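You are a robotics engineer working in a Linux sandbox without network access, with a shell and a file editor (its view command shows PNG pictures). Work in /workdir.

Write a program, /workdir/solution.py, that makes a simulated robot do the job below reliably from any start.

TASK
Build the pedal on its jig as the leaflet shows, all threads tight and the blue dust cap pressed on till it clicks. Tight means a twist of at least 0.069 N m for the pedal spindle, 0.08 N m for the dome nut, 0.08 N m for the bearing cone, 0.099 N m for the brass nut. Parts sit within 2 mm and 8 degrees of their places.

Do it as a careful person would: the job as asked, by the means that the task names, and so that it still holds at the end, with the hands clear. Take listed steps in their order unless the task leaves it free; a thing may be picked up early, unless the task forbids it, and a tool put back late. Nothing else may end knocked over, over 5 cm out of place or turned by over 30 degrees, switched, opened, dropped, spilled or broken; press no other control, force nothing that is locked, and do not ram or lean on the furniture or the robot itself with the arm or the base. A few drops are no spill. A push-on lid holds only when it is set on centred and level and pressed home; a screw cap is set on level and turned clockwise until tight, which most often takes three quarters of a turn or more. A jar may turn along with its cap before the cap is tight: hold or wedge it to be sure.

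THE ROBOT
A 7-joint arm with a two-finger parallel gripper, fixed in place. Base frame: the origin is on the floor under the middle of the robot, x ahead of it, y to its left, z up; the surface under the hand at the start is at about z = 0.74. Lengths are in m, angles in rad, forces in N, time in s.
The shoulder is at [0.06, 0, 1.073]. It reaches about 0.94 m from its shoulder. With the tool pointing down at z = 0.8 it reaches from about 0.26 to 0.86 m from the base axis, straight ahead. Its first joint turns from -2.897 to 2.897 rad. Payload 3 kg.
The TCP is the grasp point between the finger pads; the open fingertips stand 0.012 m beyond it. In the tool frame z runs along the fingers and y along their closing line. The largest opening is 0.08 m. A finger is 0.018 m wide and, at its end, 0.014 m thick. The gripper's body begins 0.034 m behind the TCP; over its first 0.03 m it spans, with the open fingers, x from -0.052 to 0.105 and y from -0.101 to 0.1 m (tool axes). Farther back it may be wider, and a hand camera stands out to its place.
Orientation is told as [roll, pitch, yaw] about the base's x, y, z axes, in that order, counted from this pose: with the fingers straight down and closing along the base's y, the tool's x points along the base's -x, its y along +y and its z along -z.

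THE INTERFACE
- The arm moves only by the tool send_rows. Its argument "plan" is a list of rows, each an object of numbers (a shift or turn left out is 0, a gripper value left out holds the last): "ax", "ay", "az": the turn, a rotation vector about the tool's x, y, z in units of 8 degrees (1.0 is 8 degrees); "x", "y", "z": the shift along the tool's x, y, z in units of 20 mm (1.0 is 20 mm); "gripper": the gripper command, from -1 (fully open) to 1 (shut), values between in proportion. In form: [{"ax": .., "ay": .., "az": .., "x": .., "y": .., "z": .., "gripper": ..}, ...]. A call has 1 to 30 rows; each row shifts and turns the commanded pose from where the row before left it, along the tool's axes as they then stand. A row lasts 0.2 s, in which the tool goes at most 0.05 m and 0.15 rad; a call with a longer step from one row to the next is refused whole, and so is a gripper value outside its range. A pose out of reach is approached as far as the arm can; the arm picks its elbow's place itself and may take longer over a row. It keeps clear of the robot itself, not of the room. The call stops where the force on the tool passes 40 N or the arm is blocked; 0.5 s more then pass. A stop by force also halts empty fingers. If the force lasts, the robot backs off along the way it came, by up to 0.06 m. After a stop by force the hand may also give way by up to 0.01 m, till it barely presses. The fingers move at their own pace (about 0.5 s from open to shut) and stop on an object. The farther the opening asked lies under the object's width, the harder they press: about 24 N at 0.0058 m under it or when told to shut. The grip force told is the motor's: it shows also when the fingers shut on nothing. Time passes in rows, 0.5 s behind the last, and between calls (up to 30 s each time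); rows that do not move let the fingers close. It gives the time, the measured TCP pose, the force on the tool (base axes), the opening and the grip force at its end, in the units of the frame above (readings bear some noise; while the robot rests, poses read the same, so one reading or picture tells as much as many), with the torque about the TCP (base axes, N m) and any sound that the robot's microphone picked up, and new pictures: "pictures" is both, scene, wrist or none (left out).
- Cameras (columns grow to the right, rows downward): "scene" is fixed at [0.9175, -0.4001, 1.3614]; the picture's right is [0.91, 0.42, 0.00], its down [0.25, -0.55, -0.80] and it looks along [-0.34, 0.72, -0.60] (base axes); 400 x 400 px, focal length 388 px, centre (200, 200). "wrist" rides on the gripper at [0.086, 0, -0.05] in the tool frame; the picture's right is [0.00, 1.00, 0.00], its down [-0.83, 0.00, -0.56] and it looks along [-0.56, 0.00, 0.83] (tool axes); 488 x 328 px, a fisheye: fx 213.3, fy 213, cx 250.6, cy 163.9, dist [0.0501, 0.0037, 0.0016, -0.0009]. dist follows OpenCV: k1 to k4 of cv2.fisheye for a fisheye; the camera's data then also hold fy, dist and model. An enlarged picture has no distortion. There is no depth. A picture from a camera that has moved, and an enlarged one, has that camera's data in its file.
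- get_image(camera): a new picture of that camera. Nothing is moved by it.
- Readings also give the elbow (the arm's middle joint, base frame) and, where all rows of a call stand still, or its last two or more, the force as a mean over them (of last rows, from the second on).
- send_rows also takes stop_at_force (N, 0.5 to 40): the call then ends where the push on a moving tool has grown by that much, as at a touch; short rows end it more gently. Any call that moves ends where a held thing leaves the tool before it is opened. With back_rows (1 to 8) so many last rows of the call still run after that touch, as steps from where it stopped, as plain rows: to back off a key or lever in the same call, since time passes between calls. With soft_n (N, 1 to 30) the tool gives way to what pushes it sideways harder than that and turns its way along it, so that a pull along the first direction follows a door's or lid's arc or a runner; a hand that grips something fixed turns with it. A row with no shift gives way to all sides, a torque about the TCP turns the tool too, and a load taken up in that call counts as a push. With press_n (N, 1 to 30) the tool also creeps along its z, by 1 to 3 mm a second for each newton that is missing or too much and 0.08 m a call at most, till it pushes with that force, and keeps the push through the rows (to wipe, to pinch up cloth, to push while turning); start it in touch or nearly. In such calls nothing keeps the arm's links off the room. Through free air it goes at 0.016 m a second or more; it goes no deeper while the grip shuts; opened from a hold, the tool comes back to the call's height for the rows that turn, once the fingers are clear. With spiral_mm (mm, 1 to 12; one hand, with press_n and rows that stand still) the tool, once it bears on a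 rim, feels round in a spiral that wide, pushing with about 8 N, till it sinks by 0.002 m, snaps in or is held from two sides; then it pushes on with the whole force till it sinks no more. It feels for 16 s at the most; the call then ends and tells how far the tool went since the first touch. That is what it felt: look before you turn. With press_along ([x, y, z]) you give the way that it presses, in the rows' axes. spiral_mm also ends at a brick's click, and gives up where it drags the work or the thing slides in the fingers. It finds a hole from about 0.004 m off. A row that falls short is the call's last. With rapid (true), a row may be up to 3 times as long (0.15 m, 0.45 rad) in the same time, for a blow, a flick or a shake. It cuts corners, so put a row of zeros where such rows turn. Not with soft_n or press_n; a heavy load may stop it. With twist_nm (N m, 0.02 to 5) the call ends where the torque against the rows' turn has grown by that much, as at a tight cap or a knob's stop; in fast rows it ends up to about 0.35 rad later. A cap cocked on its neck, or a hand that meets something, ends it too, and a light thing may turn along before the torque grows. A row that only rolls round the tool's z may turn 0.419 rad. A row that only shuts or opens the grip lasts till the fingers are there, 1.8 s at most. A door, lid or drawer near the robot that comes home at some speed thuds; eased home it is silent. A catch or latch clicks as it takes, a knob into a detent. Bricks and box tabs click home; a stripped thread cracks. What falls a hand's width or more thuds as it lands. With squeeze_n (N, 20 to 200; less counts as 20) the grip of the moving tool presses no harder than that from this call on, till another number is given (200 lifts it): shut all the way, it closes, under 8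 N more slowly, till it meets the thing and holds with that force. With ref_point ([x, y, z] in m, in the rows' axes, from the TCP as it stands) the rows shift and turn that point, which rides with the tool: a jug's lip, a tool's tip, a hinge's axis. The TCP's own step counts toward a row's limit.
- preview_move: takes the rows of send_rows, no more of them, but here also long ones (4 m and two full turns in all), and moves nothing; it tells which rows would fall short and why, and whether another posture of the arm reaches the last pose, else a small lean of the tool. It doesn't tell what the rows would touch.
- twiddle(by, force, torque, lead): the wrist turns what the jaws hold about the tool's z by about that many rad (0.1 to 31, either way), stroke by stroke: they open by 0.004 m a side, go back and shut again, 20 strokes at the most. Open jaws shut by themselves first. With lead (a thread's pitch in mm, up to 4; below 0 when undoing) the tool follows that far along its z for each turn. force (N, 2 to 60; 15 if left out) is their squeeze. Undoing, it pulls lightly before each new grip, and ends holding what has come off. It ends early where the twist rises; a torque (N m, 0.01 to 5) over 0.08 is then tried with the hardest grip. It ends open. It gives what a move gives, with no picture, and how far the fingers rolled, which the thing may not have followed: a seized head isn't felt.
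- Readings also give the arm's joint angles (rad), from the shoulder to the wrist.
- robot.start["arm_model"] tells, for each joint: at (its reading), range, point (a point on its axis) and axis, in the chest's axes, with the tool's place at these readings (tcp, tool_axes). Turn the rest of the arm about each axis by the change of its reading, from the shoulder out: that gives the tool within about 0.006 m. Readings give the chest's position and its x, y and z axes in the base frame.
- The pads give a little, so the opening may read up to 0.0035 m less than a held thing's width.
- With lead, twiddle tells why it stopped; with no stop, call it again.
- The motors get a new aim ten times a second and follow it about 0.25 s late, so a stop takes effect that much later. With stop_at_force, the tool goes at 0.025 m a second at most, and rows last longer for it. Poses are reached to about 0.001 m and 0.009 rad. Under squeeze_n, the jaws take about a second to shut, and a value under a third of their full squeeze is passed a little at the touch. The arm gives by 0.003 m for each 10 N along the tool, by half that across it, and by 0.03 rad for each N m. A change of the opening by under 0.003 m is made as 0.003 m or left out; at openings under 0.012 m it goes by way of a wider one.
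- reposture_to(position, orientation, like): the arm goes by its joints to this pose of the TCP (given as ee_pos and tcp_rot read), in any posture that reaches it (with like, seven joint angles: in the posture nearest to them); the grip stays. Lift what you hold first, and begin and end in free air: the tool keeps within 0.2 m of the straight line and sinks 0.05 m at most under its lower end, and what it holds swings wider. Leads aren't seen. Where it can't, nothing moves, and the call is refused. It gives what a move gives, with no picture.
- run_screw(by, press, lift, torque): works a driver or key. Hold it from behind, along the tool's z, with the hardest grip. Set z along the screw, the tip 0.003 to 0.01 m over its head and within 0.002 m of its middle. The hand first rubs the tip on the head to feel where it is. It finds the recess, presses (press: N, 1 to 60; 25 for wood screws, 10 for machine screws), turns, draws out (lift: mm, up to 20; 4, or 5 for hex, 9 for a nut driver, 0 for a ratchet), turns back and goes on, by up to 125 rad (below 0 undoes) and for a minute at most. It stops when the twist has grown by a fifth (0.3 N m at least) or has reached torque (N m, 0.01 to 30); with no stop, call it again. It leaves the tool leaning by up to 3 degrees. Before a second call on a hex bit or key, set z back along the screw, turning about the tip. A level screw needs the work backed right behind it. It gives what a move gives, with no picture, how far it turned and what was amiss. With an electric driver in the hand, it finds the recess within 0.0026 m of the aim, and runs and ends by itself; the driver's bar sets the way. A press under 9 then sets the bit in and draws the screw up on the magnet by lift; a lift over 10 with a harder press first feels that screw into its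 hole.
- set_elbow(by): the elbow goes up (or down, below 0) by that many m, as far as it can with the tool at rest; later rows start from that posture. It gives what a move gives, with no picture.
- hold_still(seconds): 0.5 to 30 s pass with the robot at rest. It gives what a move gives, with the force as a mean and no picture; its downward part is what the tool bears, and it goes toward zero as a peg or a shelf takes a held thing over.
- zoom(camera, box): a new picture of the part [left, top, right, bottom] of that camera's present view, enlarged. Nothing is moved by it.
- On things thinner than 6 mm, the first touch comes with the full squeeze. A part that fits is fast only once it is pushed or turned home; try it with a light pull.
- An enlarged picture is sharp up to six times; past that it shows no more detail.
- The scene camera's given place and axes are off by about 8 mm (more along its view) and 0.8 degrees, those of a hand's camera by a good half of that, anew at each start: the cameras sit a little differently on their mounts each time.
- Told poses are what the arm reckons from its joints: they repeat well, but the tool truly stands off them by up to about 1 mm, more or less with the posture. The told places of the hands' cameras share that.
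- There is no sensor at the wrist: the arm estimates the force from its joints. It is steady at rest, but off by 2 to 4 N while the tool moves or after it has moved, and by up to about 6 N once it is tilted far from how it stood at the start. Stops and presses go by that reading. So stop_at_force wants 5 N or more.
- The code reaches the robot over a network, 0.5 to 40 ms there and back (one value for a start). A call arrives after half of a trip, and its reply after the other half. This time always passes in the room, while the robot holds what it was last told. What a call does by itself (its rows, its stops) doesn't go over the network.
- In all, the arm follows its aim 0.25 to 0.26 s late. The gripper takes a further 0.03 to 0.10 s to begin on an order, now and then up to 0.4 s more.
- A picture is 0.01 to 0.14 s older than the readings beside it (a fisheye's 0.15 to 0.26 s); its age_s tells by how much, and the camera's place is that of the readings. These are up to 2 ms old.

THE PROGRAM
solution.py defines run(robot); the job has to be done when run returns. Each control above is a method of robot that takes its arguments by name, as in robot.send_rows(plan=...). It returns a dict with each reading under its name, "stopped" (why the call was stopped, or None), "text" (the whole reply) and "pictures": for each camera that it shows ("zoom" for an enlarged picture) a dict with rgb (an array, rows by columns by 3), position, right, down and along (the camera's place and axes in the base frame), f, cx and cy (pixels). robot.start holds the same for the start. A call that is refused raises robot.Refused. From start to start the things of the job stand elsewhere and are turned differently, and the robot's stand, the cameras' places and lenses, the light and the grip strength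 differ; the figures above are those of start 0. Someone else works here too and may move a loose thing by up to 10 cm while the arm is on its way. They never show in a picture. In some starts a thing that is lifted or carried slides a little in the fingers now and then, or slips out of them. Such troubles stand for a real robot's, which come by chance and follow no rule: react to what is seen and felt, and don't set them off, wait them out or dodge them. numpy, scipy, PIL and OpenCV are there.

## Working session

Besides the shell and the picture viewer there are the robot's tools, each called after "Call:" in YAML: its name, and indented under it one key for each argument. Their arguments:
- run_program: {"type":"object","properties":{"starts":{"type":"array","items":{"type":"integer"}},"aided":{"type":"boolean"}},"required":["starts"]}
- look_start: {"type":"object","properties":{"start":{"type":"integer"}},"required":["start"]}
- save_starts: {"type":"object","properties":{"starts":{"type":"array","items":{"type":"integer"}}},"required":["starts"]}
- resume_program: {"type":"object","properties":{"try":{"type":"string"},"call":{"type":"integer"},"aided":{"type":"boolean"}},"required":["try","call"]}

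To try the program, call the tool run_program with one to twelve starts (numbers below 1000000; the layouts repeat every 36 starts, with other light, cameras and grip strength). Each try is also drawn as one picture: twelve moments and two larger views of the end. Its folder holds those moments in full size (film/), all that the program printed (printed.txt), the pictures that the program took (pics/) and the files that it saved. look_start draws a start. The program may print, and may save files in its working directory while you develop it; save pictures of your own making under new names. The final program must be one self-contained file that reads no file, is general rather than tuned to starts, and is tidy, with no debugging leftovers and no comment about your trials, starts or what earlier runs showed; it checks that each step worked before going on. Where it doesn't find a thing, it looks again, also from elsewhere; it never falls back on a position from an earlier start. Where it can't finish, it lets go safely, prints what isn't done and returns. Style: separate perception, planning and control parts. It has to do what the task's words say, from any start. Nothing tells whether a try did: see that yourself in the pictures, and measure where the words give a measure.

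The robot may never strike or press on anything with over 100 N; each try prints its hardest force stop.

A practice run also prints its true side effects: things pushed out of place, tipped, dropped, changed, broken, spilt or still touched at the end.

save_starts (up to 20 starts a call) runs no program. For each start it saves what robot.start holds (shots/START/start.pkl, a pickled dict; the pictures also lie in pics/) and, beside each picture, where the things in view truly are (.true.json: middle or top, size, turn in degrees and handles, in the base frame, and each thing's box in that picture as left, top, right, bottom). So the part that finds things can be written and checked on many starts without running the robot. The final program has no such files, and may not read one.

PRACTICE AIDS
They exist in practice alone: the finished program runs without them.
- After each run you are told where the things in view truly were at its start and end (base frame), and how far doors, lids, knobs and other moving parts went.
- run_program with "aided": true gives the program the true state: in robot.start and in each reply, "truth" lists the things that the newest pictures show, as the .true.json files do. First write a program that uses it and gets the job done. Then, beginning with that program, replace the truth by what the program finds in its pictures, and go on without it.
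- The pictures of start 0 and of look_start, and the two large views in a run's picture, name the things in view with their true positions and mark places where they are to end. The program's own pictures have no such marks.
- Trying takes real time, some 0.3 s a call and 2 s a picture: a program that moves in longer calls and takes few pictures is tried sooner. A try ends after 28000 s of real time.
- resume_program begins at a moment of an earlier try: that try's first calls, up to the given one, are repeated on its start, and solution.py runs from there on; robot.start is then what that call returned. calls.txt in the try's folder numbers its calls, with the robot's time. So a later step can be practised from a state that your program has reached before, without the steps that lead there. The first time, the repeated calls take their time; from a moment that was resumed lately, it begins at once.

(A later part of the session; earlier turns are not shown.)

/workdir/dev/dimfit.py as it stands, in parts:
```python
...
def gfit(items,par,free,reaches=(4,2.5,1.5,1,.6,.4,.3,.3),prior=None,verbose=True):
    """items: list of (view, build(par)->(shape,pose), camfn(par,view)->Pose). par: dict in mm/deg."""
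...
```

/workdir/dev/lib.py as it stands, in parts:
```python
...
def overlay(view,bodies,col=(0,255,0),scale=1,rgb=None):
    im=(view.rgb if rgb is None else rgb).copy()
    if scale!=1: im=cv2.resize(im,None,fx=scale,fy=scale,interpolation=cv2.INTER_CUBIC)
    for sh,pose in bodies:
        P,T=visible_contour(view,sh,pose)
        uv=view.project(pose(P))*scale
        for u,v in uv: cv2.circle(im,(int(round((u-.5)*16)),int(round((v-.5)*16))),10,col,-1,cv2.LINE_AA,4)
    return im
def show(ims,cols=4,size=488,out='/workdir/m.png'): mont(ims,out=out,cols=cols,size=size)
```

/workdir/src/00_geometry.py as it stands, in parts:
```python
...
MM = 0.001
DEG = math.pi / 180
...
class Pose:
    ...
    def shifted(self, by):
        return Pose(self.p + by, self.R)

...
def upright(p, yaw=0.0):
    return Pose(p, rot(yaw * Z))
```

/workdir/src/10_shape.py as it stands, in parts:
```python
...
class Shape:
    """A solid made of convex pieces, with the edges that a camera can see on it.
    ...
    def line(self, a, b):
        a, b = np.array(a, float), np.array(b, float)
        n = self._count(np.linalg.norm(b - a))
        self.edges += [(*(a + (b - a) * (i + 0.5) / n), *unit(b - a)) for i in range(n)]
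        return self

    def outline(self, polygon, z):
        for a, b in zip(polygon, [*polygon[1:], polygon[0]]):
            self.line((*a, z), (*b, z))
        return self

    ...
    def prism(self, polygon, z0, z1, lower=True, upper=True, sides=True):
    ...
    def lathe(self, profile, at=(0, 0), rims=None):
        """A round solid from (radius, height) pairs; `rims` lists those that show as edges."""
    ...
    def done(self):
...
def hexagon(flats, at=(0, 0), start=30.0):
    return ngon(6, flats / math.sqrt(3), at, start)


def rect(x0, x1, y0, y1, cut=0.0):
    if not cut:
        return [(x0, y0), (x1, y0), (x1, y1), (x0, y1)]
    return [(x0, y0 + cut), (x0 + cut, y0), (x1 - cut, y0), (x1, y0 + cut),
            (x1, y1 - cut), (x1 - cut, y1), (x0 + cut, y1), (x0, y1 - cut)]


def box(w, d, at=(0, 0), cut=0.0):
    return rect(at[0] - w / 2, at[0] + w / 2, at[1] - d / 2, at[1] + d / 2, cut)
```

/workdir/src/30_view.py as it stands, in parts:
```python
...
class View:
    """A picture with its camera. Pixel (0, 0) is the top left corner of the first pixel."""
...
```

```bash
cd /workdir; cat src/40_kin.py src/60_arm.py; cat dev/mk.sh dev/x.py dev/e8.py dev/lib.py dev/dimfit.py dev/fit5.py dev/mont.py
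```

```text
# ----------------------------------------------------------------------------------------------
# Planning
# ----------------------------------------------------------------------------------------------

DOWN = np.diag([-1.0, 1.0, -1.0])


def tool_axes(yaw, lean=0.0):
    """The tool's axes with the camera facing `yaw` and the fingers leaning that way by `lean`."""
    return rot(yaw * Z) @ rot(-lean * Y) @ DOWN


def facing(tool):
    """The heading in which the hand's camera looks."""
    return heading(np.cross(tool.R[:, 1], Z))


class Kinematics:
    def __init__(self, start):
        model = start['arm_model']
        chest = Pose(start['chest position'], np.array(start['chest axes'], float).T)
        self.zero = np.array(model['at'], float)
        self.limits = np.array(model['range'], float)
        self.points = chest(np.array(model['point'], float))
        self.directions = unit(np.array(model['axis'], float)) @ chest.R.T
        self.tool = chest @ Pose(model['tcp'], Rotation.from_matrix(np.array(model['tool_axes']).T).as_matrix())
        self.shoulder = self.points[0]

    def chain(self, joints):
        """Point and direction of each joint's axis, and the tool's pose."""
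        R, p = np.eye(3), np.zeros(3)
        points, axes = np.empty((7, 3)), np.empty((7, 3))
        for i, angle in enumerate(joints - self.zero):
            points[i], axes[i] = R @ self.points[i] + p, R @ self.directions[i]
            R = R @ rot(self.directions[i] * angle)
            p = points[i] - R @ self.points[i]
        return points, axes, Pose(p, R) @ self.tool

    def axes(self, joints):
        return self.chain(joints)[:2]

    def solve(self, target, seed, tidy=0.0, rounds=40):
        """Joint angles near the seed that reach the target, or None. `tidy` pulls the elbow upright."""
        q = np.array(seed, float)
        low, high = self.limits[:, 0] + 0.06, self.limits[:, 1] - 0.06
        low[3] = max(low[3], 0.56)
        for i in range(rounds):
            points, axes, tool = self.chain(q)
            error = np.r_[target.p - tool.p, 0.3 * cv2.Rodrigues(target.R @ tool.R.T)[0].ravel()]
            pull = np.zeros(7)
            pull[2] = -tidy * q[2] if i < 10 else 0
            if error @ error < 1e-8 and abs(pull[2]) < 0.01:
                return q
            J = np.vstack([np.cross(axes, tool.p - points).T, 0.3 * axes.T])
            for _ in range(3):
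                inverse = J.T @ np.linalg.inv(J @ J.T + 1e-4 * np.eye(6))
                step = inverse @ (error - J @ pull) + pull
                stuck = ((q <= low) & (step < 0)) | ((q >= high) & (step > 0))
                if not stuck.any():
                    break
                J[:, stuck], pull[stuck] = 0, 0
            q = np.clip(q + step * min(1, 0.5 / max(np.abs(step).max(), 1e-9)), low, high)
        return None

    def within_reach(self, target):
        """A quick test that is a little too generous."""
        flange = target.p - 0.207 * target.R[:, 2] - self.shoulder
        axial = flange @ target.R[:, 2]
        return math.hypot(axial, math.sqrt(max(flange @ flange - axial ** 2, 0)) - 0.088) < 0.7185

    def posture(self, target):
        """An elbow-up posture for the target, or None."""
        if not self.within_reach(target):
            return None
        wrist = target.p - 0.207 * target.R[:, 2] - self.shoulder
        bearing, span = heading(wrist), np.clip(np.hypot(*wrist[:2]), 0.35, 0.8)
        lift, bend = np.interp(span, [0.4, 0.6, 0.8], [0.1, 0.55, 1.2]), np.interp(span, [0.4, 0.6, 0.8], [2.5, 1.9, 0.7])
        roll = wrap(bearing - facing(target) + 0.785) - 0.785
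        for swing in (0.0, 0.8, -0.8):
            seed = np.clip([bearing - swing, lift, swing, bend, 0, math.pi - lift - bend, roll], *self.limits.T)
            q = self.solve(target, seed, 0.5 if swing == 0 else 0.0)
            if q is not None:
                return q
        return None

    def follow(self, joints, poses):
        """The postures in which the arm passes through the poses, or None if it cannot."""
        postures = []
        for pose in poses:
            q = self.solve(pose, joints, rounds=12)
            if q is None or np.abs(q - joints).max() > 0.7:
                return None
            postures.append(q)
            joints = q
        return postures


# ----------------------------------------------------------------------------------------------
# Control
# ----------------------------------------------------------------------------------------------

class Trouble(Exception):
    """A step did not go as planned."""


def between(start, end, step, turn):
    """Poses on the straight way to `end`, at most `step` and `turn` apart."""
    distance, angle = start.gap(end)
    n = max(1, math.ceil(max(distance / step, angle / turn) - 1e-9))
    return [start.toward(end, (i + 1) / n) for i in range(n)]


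class Arm:
    """Moves the tool to poses of the calibrated frame and keeps the latest readings."""

    def __init__(self, robot):
        self.robot = robot
        self.kinematics = Kinematics(robot.start)
        self.calibration = Calibration(self.kinematics)
        self.sounds = []
        self._read(robot.start)
        self._aim = self._told

    def _read(self, reply):
        self.reply = reply
        self.joints = np.array(reply['joint angles'], float)
        self.opening = reply['opening']
        self.force = np.array(reply.get('mean force', reply['contact_force']), float)
        self._told = Pose(reply['ee_pos'], Rotation.from_euler('xyz', reply['tcp_rot']).as_matrix() @ DOWN)
        self._error = self.calibration.arm(self.joints)
        self.pose = self._error @ self._told
        self._settled = False
        return reply

    def sighted(self, tool):
        """Takes the tool's pose from the camera's, which is read more finely."""
        self.pose = tool

    @property
    def aim(self):
        return self._error @ self._aim

    def settle(self):
        if not self._settled:
            self.wait(0.5)

    def wait(self, seconds):
        self._read(self.robot.hold_still(seconds=seconds))
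        self._settled = True

    def _rows(self, poses):
        rows, last = [], self._aim
        for pose in poses:
            pose = self._error.inv() @ pose
            step = last.inv() @ pose
            values = np.r_[step.p / 0.02, rotvec(step.R) / (8 * DEG)]
            rows.append({k: float(v) for k, v in zip(('x', 'y', 'z', 'ax', 'ay', 'az'), values)})
            last = pose
        return rows, last

    def run(self, poses, opening=None, **options):
        """Passes through the poses; gives the reason if the robot stopped on the way."""
        for i in range(0, len(poses), 30):
            rows, last = self._rows(poses[i:i + 30])
            if opening is not None:
                rows[0]['gripper'] = float(np.clip(1 - opening / 0.04, -1, 1))
            before = self._aim
            reply = self._read(self.robot.send_rows(plan=rows, **options))
            self._aim = last
            stopped = reply['stopped']
            if stopped and "row's line" in stopped:
                way = unit(last.p - before.p)
                self._aim = Pose(last.p + way * ((self._told.p - last.p) @ way), last.R)
            distance, angle = self._aim.gap(self._told)
            if distance > 8 * MM or angle > 4 * DEG or (stopped and "row's line" not in stopped):
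                self._aim = self._told
            if stopped:
                return stopped
        return None

    def move(self, target, step=0.035, turn=0.13, **options):
        return self.run(between(self.aim, target, step, turn), **options)

    def shift(self, by, step=0.01, **options):
        return self.move(self.aim.shifted(by), step, **options)

    def grip(self, opening, **options):
        self.run([self.aim], opening, **options)

    def can_pass(self, poses):
        """Asks the robot whether it can follow these poses from its present posture."""
        poses = poses[len(poses) // 30::1 + len(poses) // 30][:29] + poses[-1:]
        return 'would fall short' not in self.robot.preview_move(plan=self._rows(poses)[0])['text']

    def reposture(self, target, joints):
        told = self.calibration.arm(joints).inv() @ target
        angles = Rotation.from_matrix(told.R @ DOWN).as_euler('xyz')
        reply = self._read(self.robot.reposture_to(position=told.p.tolist(), orientation=angles.tolist(),
                                                   like=[float(q) for q in joints]))
        self._aim = self._told if reply['stopped'] else told
        return reply['stopped']

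    def twiddle(self, **options):
        reply = self._read(self.robot.twiddle(**options))
        self._aim = self._told
        return reply


#!/bin/bash
# usage: mk.sh experiment.py  -> dev solution.py (snapshot of src + experiment)
cd /workdir
( sed -e 's#^for _f in sorted.*##' -e 's#^    exec(compile.*##' dev/lib.py | head -2; cat src/*.py; sed -e '1,4d' dev/lib.py; sed -e '1,2d' dev/x.py; for f in "$@"; do cat $f; done ) > solution.py
python3 -m py_compile solution.py
"""experiment helpers; exec'd by dev solution.py"""
exec(open('/workdir/dev/lib.py').read())
import os
LOG=open('log.txt','a',buffering=1)
def log(*a): print(*a,file=LOG)
def fmt(p): return '%s yaw %.1f tilt %.1f'%(np.round(p.p*1e3,2),p.yaw/DEG,p.tilt/DEG)
def say(arm,tag=''):
    r=arm.reply; log(tag,'t',r['time'],np.round(arm.pose.p*1e3,1),'F',r['contact_force'],'T',r['ft_torque'],'open %.1f'%(r['opening']*1e3),r['gripper_force'],'|',' | '.join(l for l in r['text'].split('\n') if l.split(':')[0] not in ('time','ee_pos','tcp_rot','contact_force','ft_torque','opening','gripper_force','joint angles','elbow','chest position','chest axes',"joints allow a turn about the tool's z of",'stops so far')))
N=[0]
def snap(im,tag):
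    N[0]+=1; cv2.imwrite('o%03d_%s.png'%(N[0],tag.replace(' ','_')),im[...,::-1])
def scene_zoom(robot,p,half,tag,s=[]):
    if not s: s.append(View(robot.get_image(camera='scene')['pictures']['scene']))
    v=s[0]; u=v.project(np.array(p,float)); h=half*v.scale(p)
    pic=robot.zoom(camera='scene',box=[float(x) for x in (*np.maximum(u-h,0),*np.minimum(u+h,400))])['pictures']['zoom']; snap(pic['rgb'],tag); return pic
def run(robot):
    arm=Arm(robot); eye=Eye(robot,arm); kin=arm.kinematics
    jig=upright([0.5764,0.3496,0.740],-45*DEG)
    def goto(T):
        q=kin.posture(T); 
        if arm.aim.gap(T)[1]>0.1: arm.reposture(T,q)
        arm.move(T)
    arm.move(arm.aim.shifted([0,0,1.0-arm.aim.p[2]]))
    JV=[];FV=[]
    for k,(yaw,lean,back,z) in enumerate([(45,0,.12,.95),(45,20,.19,.91),(100,0,.1,.89),(150,0,.1,.87),(45,0,.09,.87),(-10,0,.1,.89),(-60,0,.1,.87)]):
        R=tool_axes(yaw*DEG,lean*DEG); p=jig.p-back*along(yaw*DEG)-R@CAMERA_MOUNT.p; p[2]=z
        goto(Pose(p,R)); log(k,arm.joints,arm.reply['time'])
        JV.append(eye.close(jig(JIG.hull),2*MM))
        if k in (0,1,2):
            w=(0.08,0.02,0.05)[k]; arm.grip(w)
            for s in ((1,-1) if w>0.03 else (0,)): FV.append(eye.close(arm.pose([0,s*(w/2+0.006),0]),0.022))
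            arm.grip(0.08)
    t=time.time()
    jig=arm.calibration.solve(jig,JV,FV,(5,4,3,2,1.5,1,.7,.5,.35,.3))
    log(time.time()-t,fmt(jig),arm.calibration.values*1e3,edge_support(JIG,jig,JV))
    pickle.dump((arm.calibration.values,jig.p,jig.R),open('/workdir/dev/cal17.pkl','wb'))
    for v in FV[:1]+JV[:2]: snap(overlay(v,[(JIG,jig)]+[(s,v.pose@p) for s,p in v.hand[1:]]),'cal')
    out=[]
    def views(name,c,half,yaws,lean,back,z):
        for yaw in yaws:
            R=tool_axes(yaw*DEG,lean*DEG); p=np.array(c)-back*along(yaw*DEG)-R@CAMERA_MOUNT.p; p[2]=z
            arm.move(arm.aim.shifted([0,0,max(0.93,z)-arm.aim.p[2]])); goto(Pose([p[0],p[1],max(0.93,z)],R)); arm.move(Pose(p,R))
            v=eye.close(np.array(c),half); out.append((name,c,v.rgb,v.pose.p,v.pose.R,v.f,v.c))
    views('block',[0.468,0.342,0.78],0.04,(-20,45,110,175),0,0.10,0.85)
    views('cap',[0.659,0.378,0.755],0.022,(-10,45,90),0,0.14,0.85)
    views('dome',[0.689,0.337,0.746],0.012,(-30,20,70),0,0.13,0.835)
    views('spindle',[0.414,0.53,0.78],0.03,(0,60),15,0.2,0.85)
    views('spindletop',[0.414,0.53,0.86],0.03,(0,60),15,0.15,0.895)
    views('steel',[0.383,0.442,0.75],0.14,(-20,45,110),0,0.1,1.0)
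    views('rubber',[0.69,0.19,0.75],0.14,(-20,45,100),0,0.1,1.0)
    views('leaflet',[0.76,0.54,0.85],0.25,(15,45,75),25,0.35,1.08)
    pickle.dump(out,open('/workdir/dev/views17.pkl','wb'))
import glob as _g, sys as _s, pickle, json, time
_s.path.insert(0,'/workdir/dev')
for _f in sorted(_g.glob('/workdir/src/*.py')):
    exec(compile(open(_f).read(),_f,'exec'),globals())
np.set_printoptions(precision=2,suppress=True,linewidth=200)
from mont import mont
def overlay(view,bodies,col=(0,255,0),scale=1,rgb=None):
    im=(view.rgb if rgb is None else rgb).copy()
    if scale!=1: im=cv2.resize(im,None,fx=scale,fy=scale,interpolation=cv2.INTER_CUBIC)
    for sh,pose in bodies:
        P,T=visible_contour(view,sh,pose)
        uv=view.project(pose(P))*scale
        for u,v in uv: cv2.circle(im,(int(round((u-.5)*16)),int(round((v-.5)*16))),10,col,-1,cv2.LINE_AA,4)
    return im
def show(ims,cols=4,size=488,out='/workdir/m.png'): mont(ims,out=out,cols=cols,size=size)
from lib import *
def loadlog(path):
    return pickle.load(open(path,'rb'))
def gfit(items,par,free,reaches=(4,2.5,1.5,1,.6,.4,.3,.3),prior=None,verbose=True):
    """items: list of (view, build(par)->(shape,pose), camfn(par,view)->Pose). par: dict in mm/deg."""
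    par=dict(par); p0=dict(par)
    for reach in reaches:
        meas=[]
        cache={}
        def B(b,p,c):
            if b not in c: c[b]=b(p)
            return c[b]
        for view,build,cam in items:
            view.pose=cam(par,view); sh,pose=B(build,par,cache)
            eye=pose.inv()(view.pose.p); P,T=sh.contour(eye)
            ok=view.inside(view.project(pose(P)))&~sh.hides(P,eye)&~view.hidden(pose(P))
            idx=np.flatnonzero(ok)
            if len(idx)==0: meas.append(None); continue
            uv,n=image_normals(view,pose(P[idx]),T[idx]@pose.R.T); sc=view.scale(pose(sh.centre))*MM
            off,st=find_edges(view,uv,n,max(1.5,reach*sc))
            meas.append((idx,uv+off[:,None]*n,n,edge_weight(st),sc,len(P),eye))
        def res(p):
            c={};out=[]
            for (view,build,cam),m in zip(items,meas):
                if m is None: continue
                sh,pose=B(build,p,c); P,T=sh.contour(m[6])
                if len(P)!=m[5]: return None
                out.append(((view.project(pose(P[m[0]]),cam(p,view))-m[1])*m[2]).sum(1)/m[4])
            return np.concatenate(out)
        r=res(par); w0=np.concatenate([m[3] for m in meas if m is not None]); J=[]
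        for k in free:
            for e in (0.01,-0.01):
                q=dict(par); q[k]+=e; r2=res(q)
                if r2 is not None: break
            J.append((r2-r)/e)
        J=np.array(J).T; d=np.zeros(len(free))
        lam=np.array([(reach*0.5/(prior or {}).get(k,5.))**2*10 for k in free]); cur=np.array([par[k]-p0[k] for k in free])
        for it in range(8):
            e=r+J@d; w=w0/(1+(e/(reach*0.35))**2)**2
            H=J.T@(J*w[:,None])+np.diag(lam); d=-np.linalg.solve(H,J.T@(w*r)+lam*cur)
        for k,x in zip(free,d): par[k]+=x
    for view,build,cam in items: view.pose=cam(par,view)
    e=r+J@d; rms=np.sqrt((w*e*e).sum()/w.sum()); sd=np.sqrt(np.diag(np.linalg.inv(H)))*rms
    if verbose: print('rms %.3f inl %.2f |'%(rms,(w0*(abs(e)<0.2)).sum()/len(e)),' '.join('%s=%.2f(%.2f)'%(k,par[k],s) for k,s in zip(free,sd)))
    return par
def camfn(p,view):
    return view.told@Pose(np.array([p['cx'],p['cy'],p['cz']])*MM,rot(np.array([p['rx'],p['ry'],p['rz']])*DEG))
CAM0=dict(cx=0,cy=0,cz=0,rx=0,ry=0,rz=0)
def tri(obs):
    A=np.zeros((3,3));b=np.zeros(3)
    for v,uv in obs:
        d=v.rays(uv); M=np.eye(3)-np.outer(d,d); A+=M; b+=M@v.pose.p
    return np.linalg.solve(A,b)
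from dimfit import *
import sys
L=loadlog('/workdir/runs/005_start17/log.pkl')
P0=pickle.load(open('/workdir/dev/p_jig2.pkl','rb'))
P0={k:P0[k] for k in CAM0}
def do(name,build,p,free,which=None,skip=(),reaches=(3,2,1.5,1,.7,.5,.4,.3),c=None):
    q=[l for l in L if l[0][0]==name]
    cs=sorted(set(l[0][3] for l in q)); c0=cs[which or 0]
    V=[View(l[1]) for i,l in enumerate([l for l in q if l[0][3]==c0]) if i not in skip]
    p=dict(P0,x=c0[0]*1e3,y=c0[1]*1e3,z=c0[2]*1e3+2,**p); it=[]; sl=[]
    for i,v in enumerate(V):
        ks=['v%d%s'%(i,a) for a in 'xyz']; sl+=ks
        for k in ks: p[k]=0
        it.append((v,build,lambda p,v,ks=ks:camfn(p,v).shifted(np.array([p[k] for k in ks])*MM)))
    p=gfit(it,p,['x','y','z']+(['a'] if 'a' in free.split() else []),reaches=reaches[:4],verbose=False)
    p=gfit(it,p,['x','y','z']+free.split()+sl,reaches=reaches[2:],prior={k:0.25 for k in sl},verbose=False)
    print(name,' '.join('%s=%.2f'%(k,p[k]) for k in ['x','y','z']+free.split()))
    return [overlay(v,[build(p)]) for v in V]
def at(s,p,dz=0): return s.done(),upright(np.array([p['x'],p['y'],p['z']+dz])*MM,p.get('a',0)*DEG)
ims=[]
def ring(p): return at(Shape(1).lathe([(p['ro'],-p['h']/2),(p['ro'],p['h']/2)]).circle(p['ri'],p['h']/2),p)
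ims+=do('red seal ring',ring,dict(ro=14,ri=10.3,h=4.5),'ro ri h')[1:2]
ims+=do('ball cage',ring,dict(ro=10.7,ri=6.2,h=2),'ro ri h')[1:2]
ims+=do('cone washer',ring,dict(ro=8.7,ri=4.6,h=2),'ro ri h')[1:2]
ims+=do('pedal barrel',ring,dict(ro=8.2,ri=6.2,h=70),'ro ri')[1:2]
def nut(p): return at(Shape(1).prism(hexagon(p['af']),-p['h']/2,p['h']/2).circle(p['ri'],p['h']/2),p)
ims+=do('brass nut',nut,dict(af=13,ri=4,h=6.5,a=-45),'af ri h a')[1:2]
def cone(p): return at(Shape(1).prism(hexagon(p['af']),p['h2'],6).circle(p['ri'],6).lathe([(p['ro'],p['h1']),(p['ro'],p['h2'])]),p)
ims+=do('bearing cone',cone,dict(af=14,ri=4,h1=-4,h2=-2,ro=9.8,a=-45),'af ri h1 h2 ro a')[1:2]
def refl(p): return at(Shape(1.5).prism(box(p['t'],p['w']),-17,29,lower=False),p)
ims+=do('amber reflector',refl,dict(t=4,w=16,a=-45),'t w a')[1:2]
def plate(s,p,z0,z1):
    a,b,c,r=p['l']/2,p['w']/2,p['c'],p['r']; e=math.sqrt(r*r-b*b); t=math.degrees(math.asin(b/r))
    s.solid(box(p['l'],p['w'],cut=c),z0,box(p['l'],p['w'],cut=c),z1).solid(ngon(12,r),z0,ngon(12,r),z1)
    for z in (z0,z1):
        for k in (1,-1):
            pts=[(k*e,-b),(k*(a-c),-b),(k*a,c-b),(k*a,b-c),(k*(a-c),b),(k*e,b)]
            for u,v in zip(pts,pts[1:]): s.line((*u,z),(*v,z))
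        s.circle(r,z,span=(t,180-t)).circle(r,z,span=(180+t,360-t))
    return s
def cup(p):
    s=plate(Shape(1.5),p,-3,p['z1']); s.circle(p['rh'],p['z1'],(p['hx'],0)).circle(p['rh'],p['z1'],(-p['hx'],0)).lathe([(p['ro'],p['z1']),(p['ro'],p['z2'])],rims=(1,)).circle(p['ri'],p['z2']).circle(p['rc'],p['z1'])
    return at(s,p)
ims+=do('cup plate',cup,dict(l=95,w=28,c=4,r=17,z1=-1,rh=3.4,hx=29,ro=13.3,ri=12,z2=3,rc=5.3,a=-49),'l w c r z1 rh hx ro ri z2 rc a')[1:3]
def rod(p):
    s=plate(Shape(1.5),p,p['z0'],-37.5); s.circle(p['rc'],-37.5)
    for k in (1,-1): s.prism(box(p['s'],p['s'],(k*p['hx'],0)),-37.5,p['z2'],lower=False).lathe([(p['rt'],p['z2']),(p['rt'],p['z3']-1),(p['rt2'],p['z3'])],(k*p['hx'],0),rims=(2,))
    return at(s,p)
ims+=do('rod plate',rod,dict(l=95,w=28,c=4,r=17,z0=-39.5,rc=6,hx=29,s=7,z2=32.5,z3=43,rt=3,rt2=2,a=57),'l w c r z0 rc hx s z2 z3 rt rt2 a')[1:4]
show(ims,4,488)
import sys,glob
from PIL import Image, ImageDraw
def mont(files,out='/workdir/m.png',cols=4,size=488):
    n=len(files); cols=min(cols,n); rows=(n+cols-1)//cols
    ims=[Image.open(f).convert('RGB') if isinstance(f,str) else Image.fromarray(f) for f in files]
    h=max(int(size*i.height/i.width) for i in ims)
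    W=Image.new('RGB',(cols*size,rows*h))
    for i,(im,f) in enumerate(zip(ims,files)):
        im=im.resize((size,int(size*im.height/im.width)),Image.LANCZOS)
        ImageDraw.Draw(im).text((3,3),f.split('/')[-1] if isinstance(f,str) else str(i),fill=(255,255,0))
        W.paste(im,((i%cols)*size,(i//cols)*h))
    W.save(out)
if __name__=='__main__':
    cols,size=int(sys.argv[1]),int(sys.argv[2]); mont(sys.argv[3:],cols=cols,size=size)
```

```bash
cd /workdir/dev; cat > v17.py <<'E'
from dimfit import *
def load17():
    out=[]
    for name,c,rgb,p,R,f,cc in pickle.load(open('/workdir/dev/views17.pkl','rb')):
        v=View(dict(rgb=rgb,position=p,right=R[:,0],down=R[:,1],along=R[:,2],f=f[0],cx=cc[0],cy=cc[1]))
        v.name=name; v.centre=np.array(c); out.append(v)
    return out
V=load17()
if __name__=='__main__':
    show([v.rgb for v in V[:12]],4,488)
    show([v.rgb for v in V[12:]],4,488,'/workdir/m2.png')
E
python3 v17.py
```

```text
(no output)
```

View /workdir/m.png

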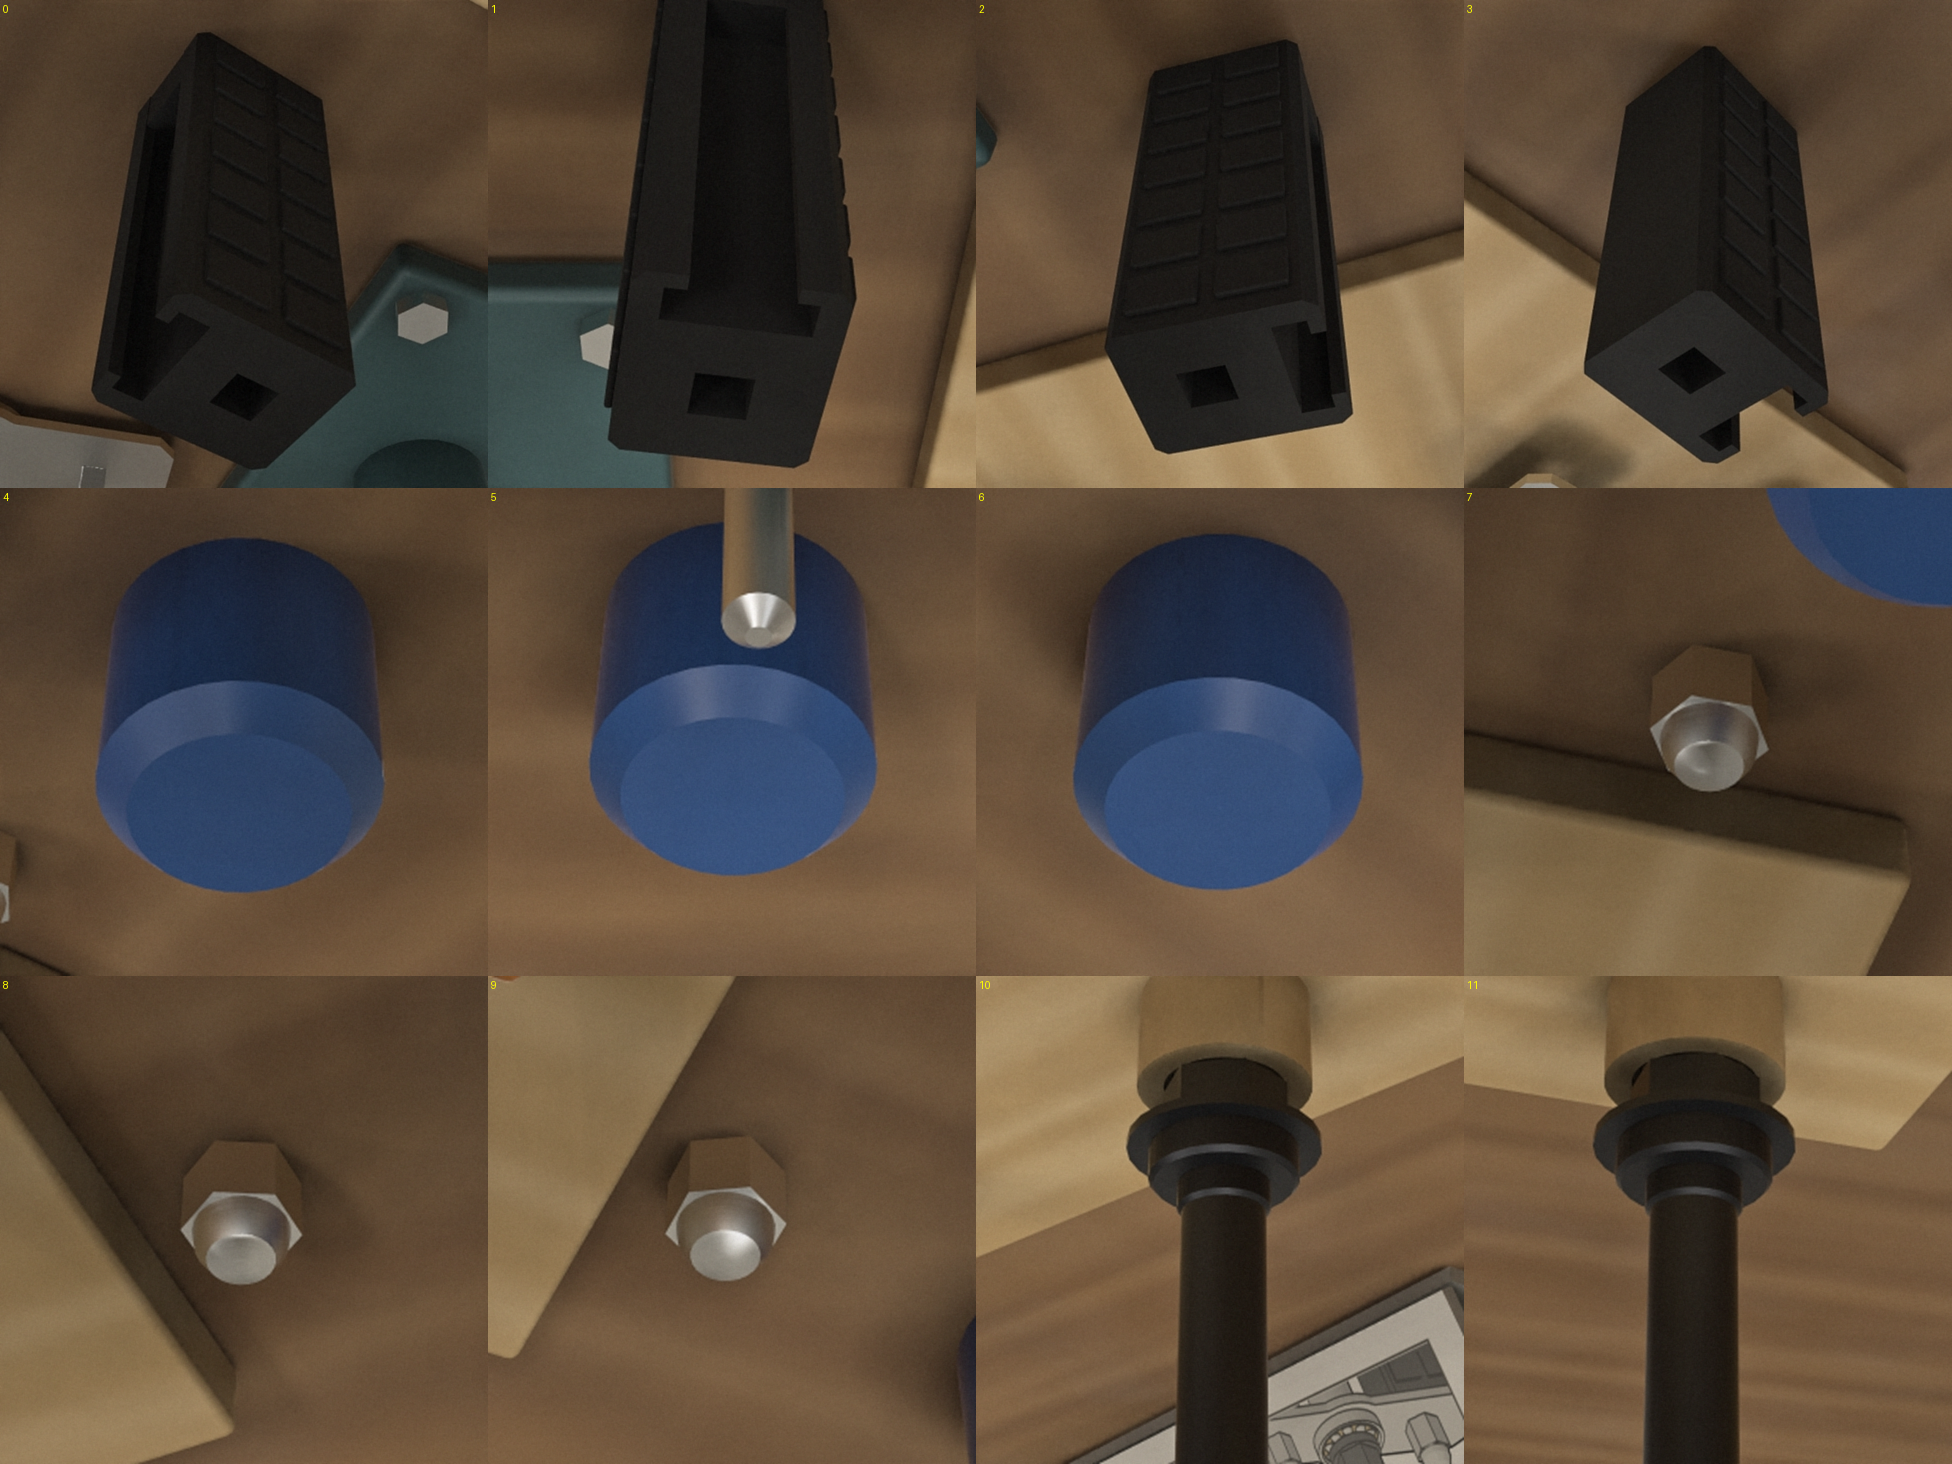

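View /workdir/m2.png

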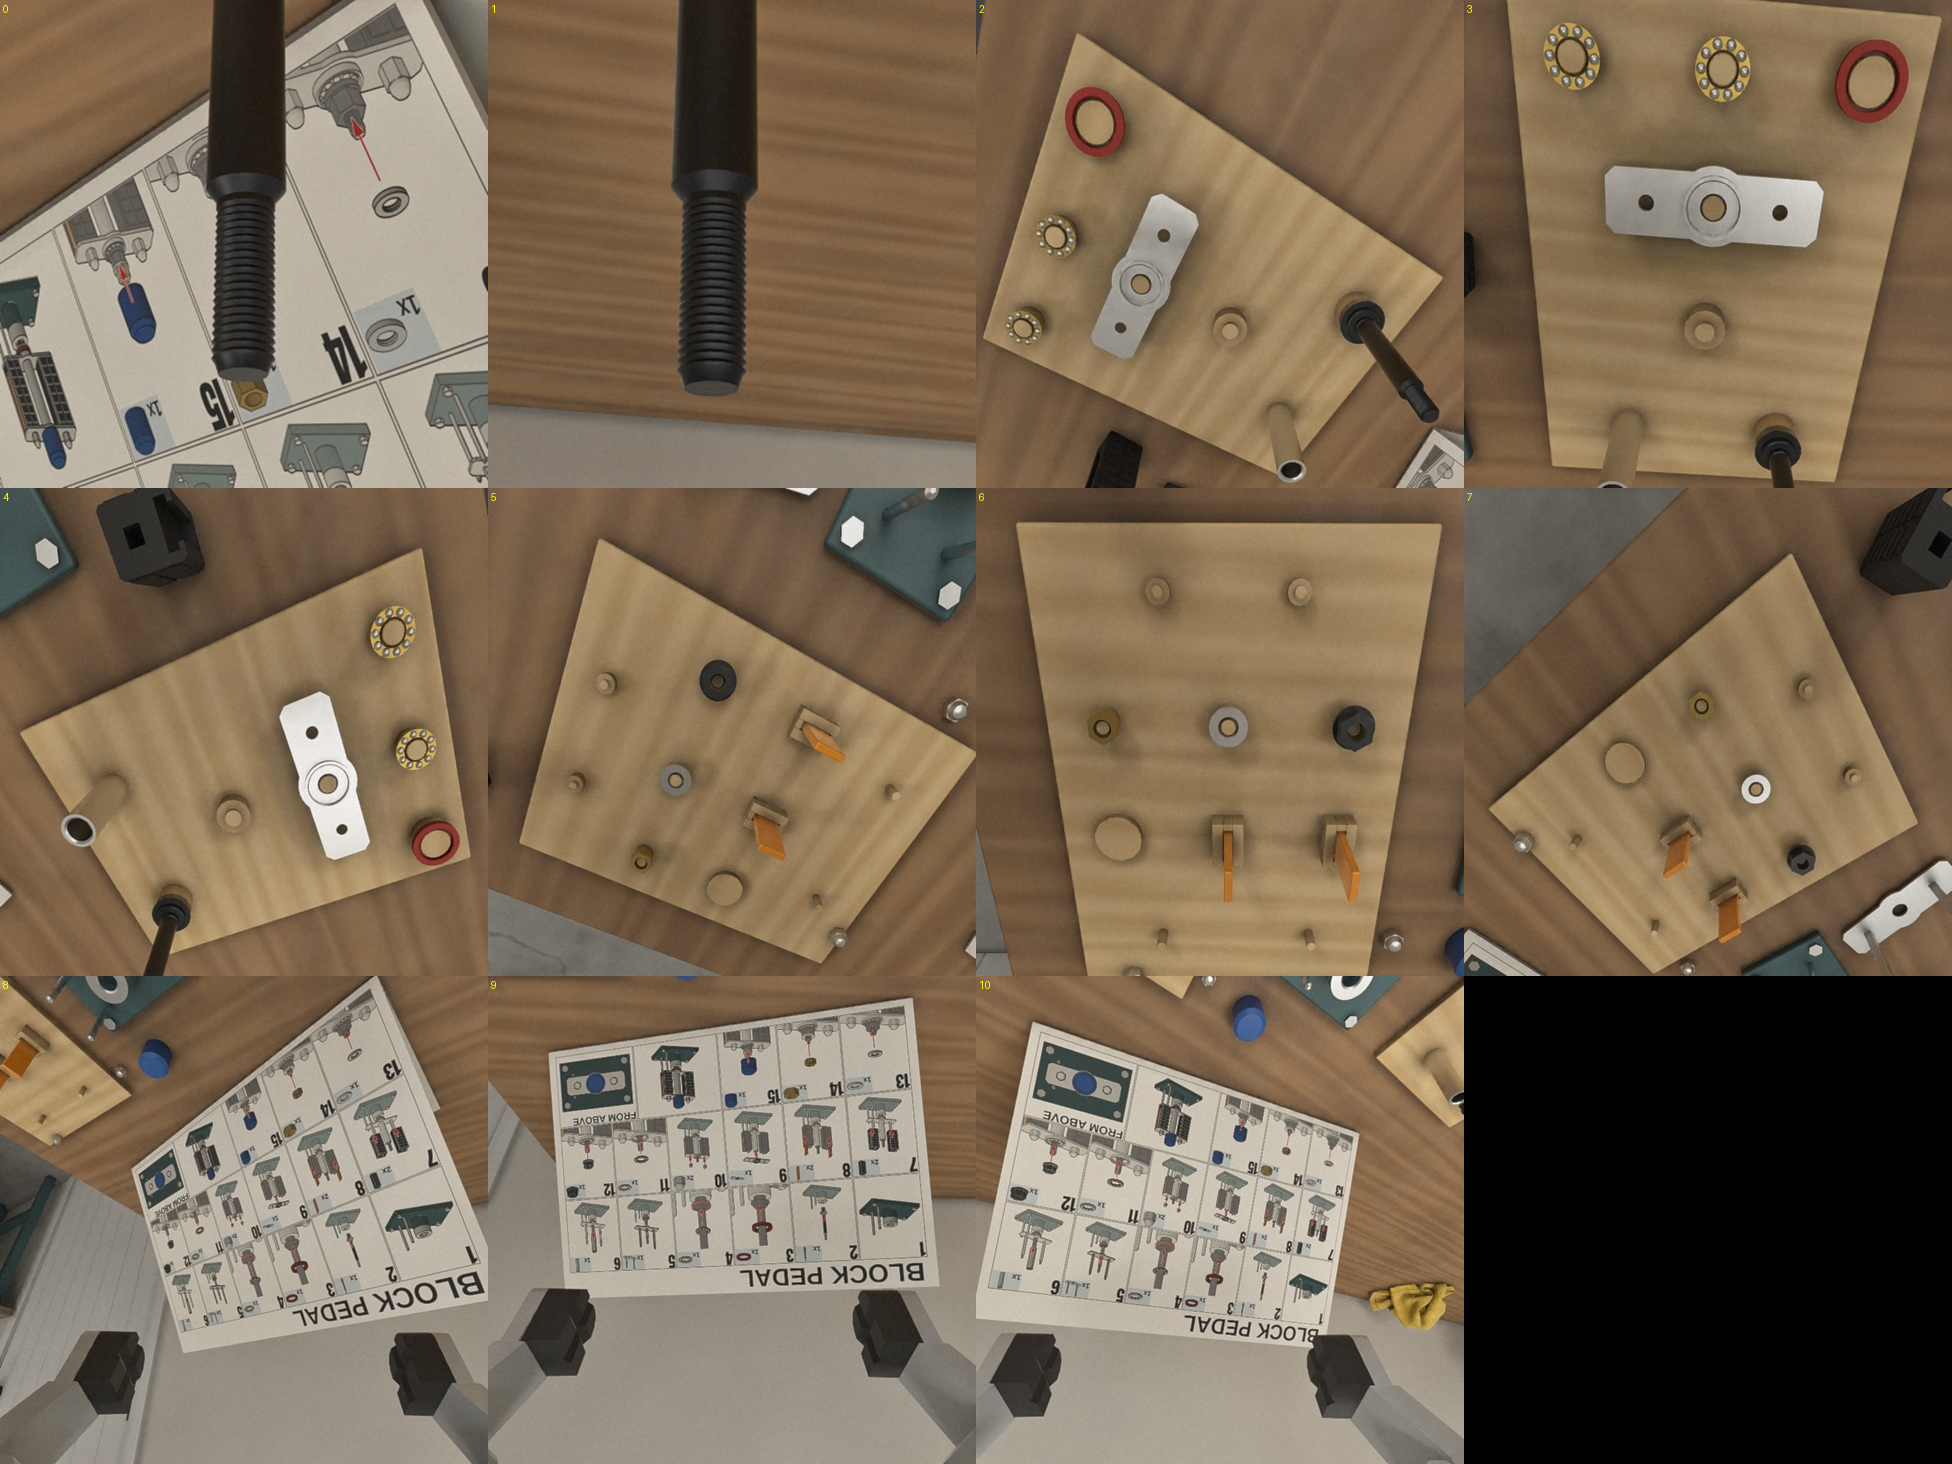

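```bash
cd /workdir/dev; cat > fit6.py <<'E'
from v17 import *
def do(name,idx,build,p,free,reaches=(3,2,1.5,1,.7,.5,.4,.3),first=('x','y')):
    W=[V[i] for i in idx]; it=[]; sl=[]; p=dict(p)
    for i,v in enumerate(W):
        ks=['v%d%s'%(i,a) for a in 'xyz']; sl+=ks
        for k in ks: p[k]=0
        it.append((v,build,lambda p,v,ks=ks:v.told.shifted(np.array([p[k] for k in ks])*MM)))
    p=gfit(it,p,list(first),reaches=reaches[:4],verbose=False)
    p=gfit(it,p,['x','y']+free.split()+sl,reaches=reaches[1:],prior={k:0.15 for k in sl},verbose=False)
    print(name,' '.join('%s=%.2f'%(k,p[k]) for k in ['x','y']+free.split()))
    return [overlay(v,[build(p)]) for v in W]
def at(s,p): return s.done(),upright(np.array([p['x'],p['y'],p['z']])*MM,p.get('a',0)*DEG)
ims=[]
def blk(p):
    a,b,w,h,s0,s1,sw,ww,fl,c,H=[p[k] for k in 'xa xb w h s0 s1 sw ww fl c H'.split()]
    shape = Shape().prism(rect(a, b, -w / 2, w / 2, c), 0, H, sides=False)
    shape.outline(box(h, h), H)
    slot = [(b, -ww / 2), (s1, -ww / 2), (s1, -sw / 2), (s0, -sw / 2)]
    slot += [(x, -y) for x, y in slot[::-1]]
    for P, q in zip(slot, slot[1:]): shape.line((*P, H), (*q, H))
    for y in (-ww / 2, ww / 2): shape.line((b, y, fl), (b, y, H))
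    shape.line((b, -ww / 2, fl), (b, ww / 2, fl))
    return at(shape,p)
if __name__=='__main__':
    ims+=do('block',range(4),blk,dict(x=468+2.4,y=342+1.8,z=740,a=-144,xa=-11.5,xb=17.5,w=25,h=7,s0=11.5,s1=15.7,sw=16.6,ww=12,fl=11,c=1.5,H=70),'a xa xb w h s0 s1 sw ww fl c H',first=('x','y','a'))
    def cap(p): return at(Shape().lathe([(p['r'],0),(p['r'],p['h1']),(p['r2'],p['h2'])]),p)
    ims+=do('cap',range(4,7),cap,dict(x=659,y=378,z=740,r=15.5,h1=25,r2=12,h2=29),'r h1 r2 h2')
    def dome(p): return at(Shape(.7).prism(hexagon(p['af']),0,p['h1']).lathe([(p['r0'],p['h1']),(p['r1'],p['h1']+2.5),(p['r2'],p['h2'])],rims=(0,2)),p)
    ims+=do('dome',range(7,10),dome,dict(x=689,y=337,z=740,a=15,af=11,h1=8,r0=5.2,r1=4.7,r2=3,h2=13),'a af h1 r0 r2 h2',first=('x','y','a'))
    show(ims,4,488)
E
python3 fit6.py
```

```text
block x=470.38 y=343.28 a=-144.14 xa=-10.98 xb=17.71 w=23.88 h=6.73 s0=10.97 s1=15.66 sw=16.81 ww=11.85 fl=11.05 c=1.58 H=69.47
cap x=658.99 y=377.97 r=15.57 h1=23.81 r2=11.94 h2=27.83
dome x=689.43 y=336.95 a=16.77 af=11.08 h1=7.97 r0=5.66 r2=3.63 h2=12.00
```

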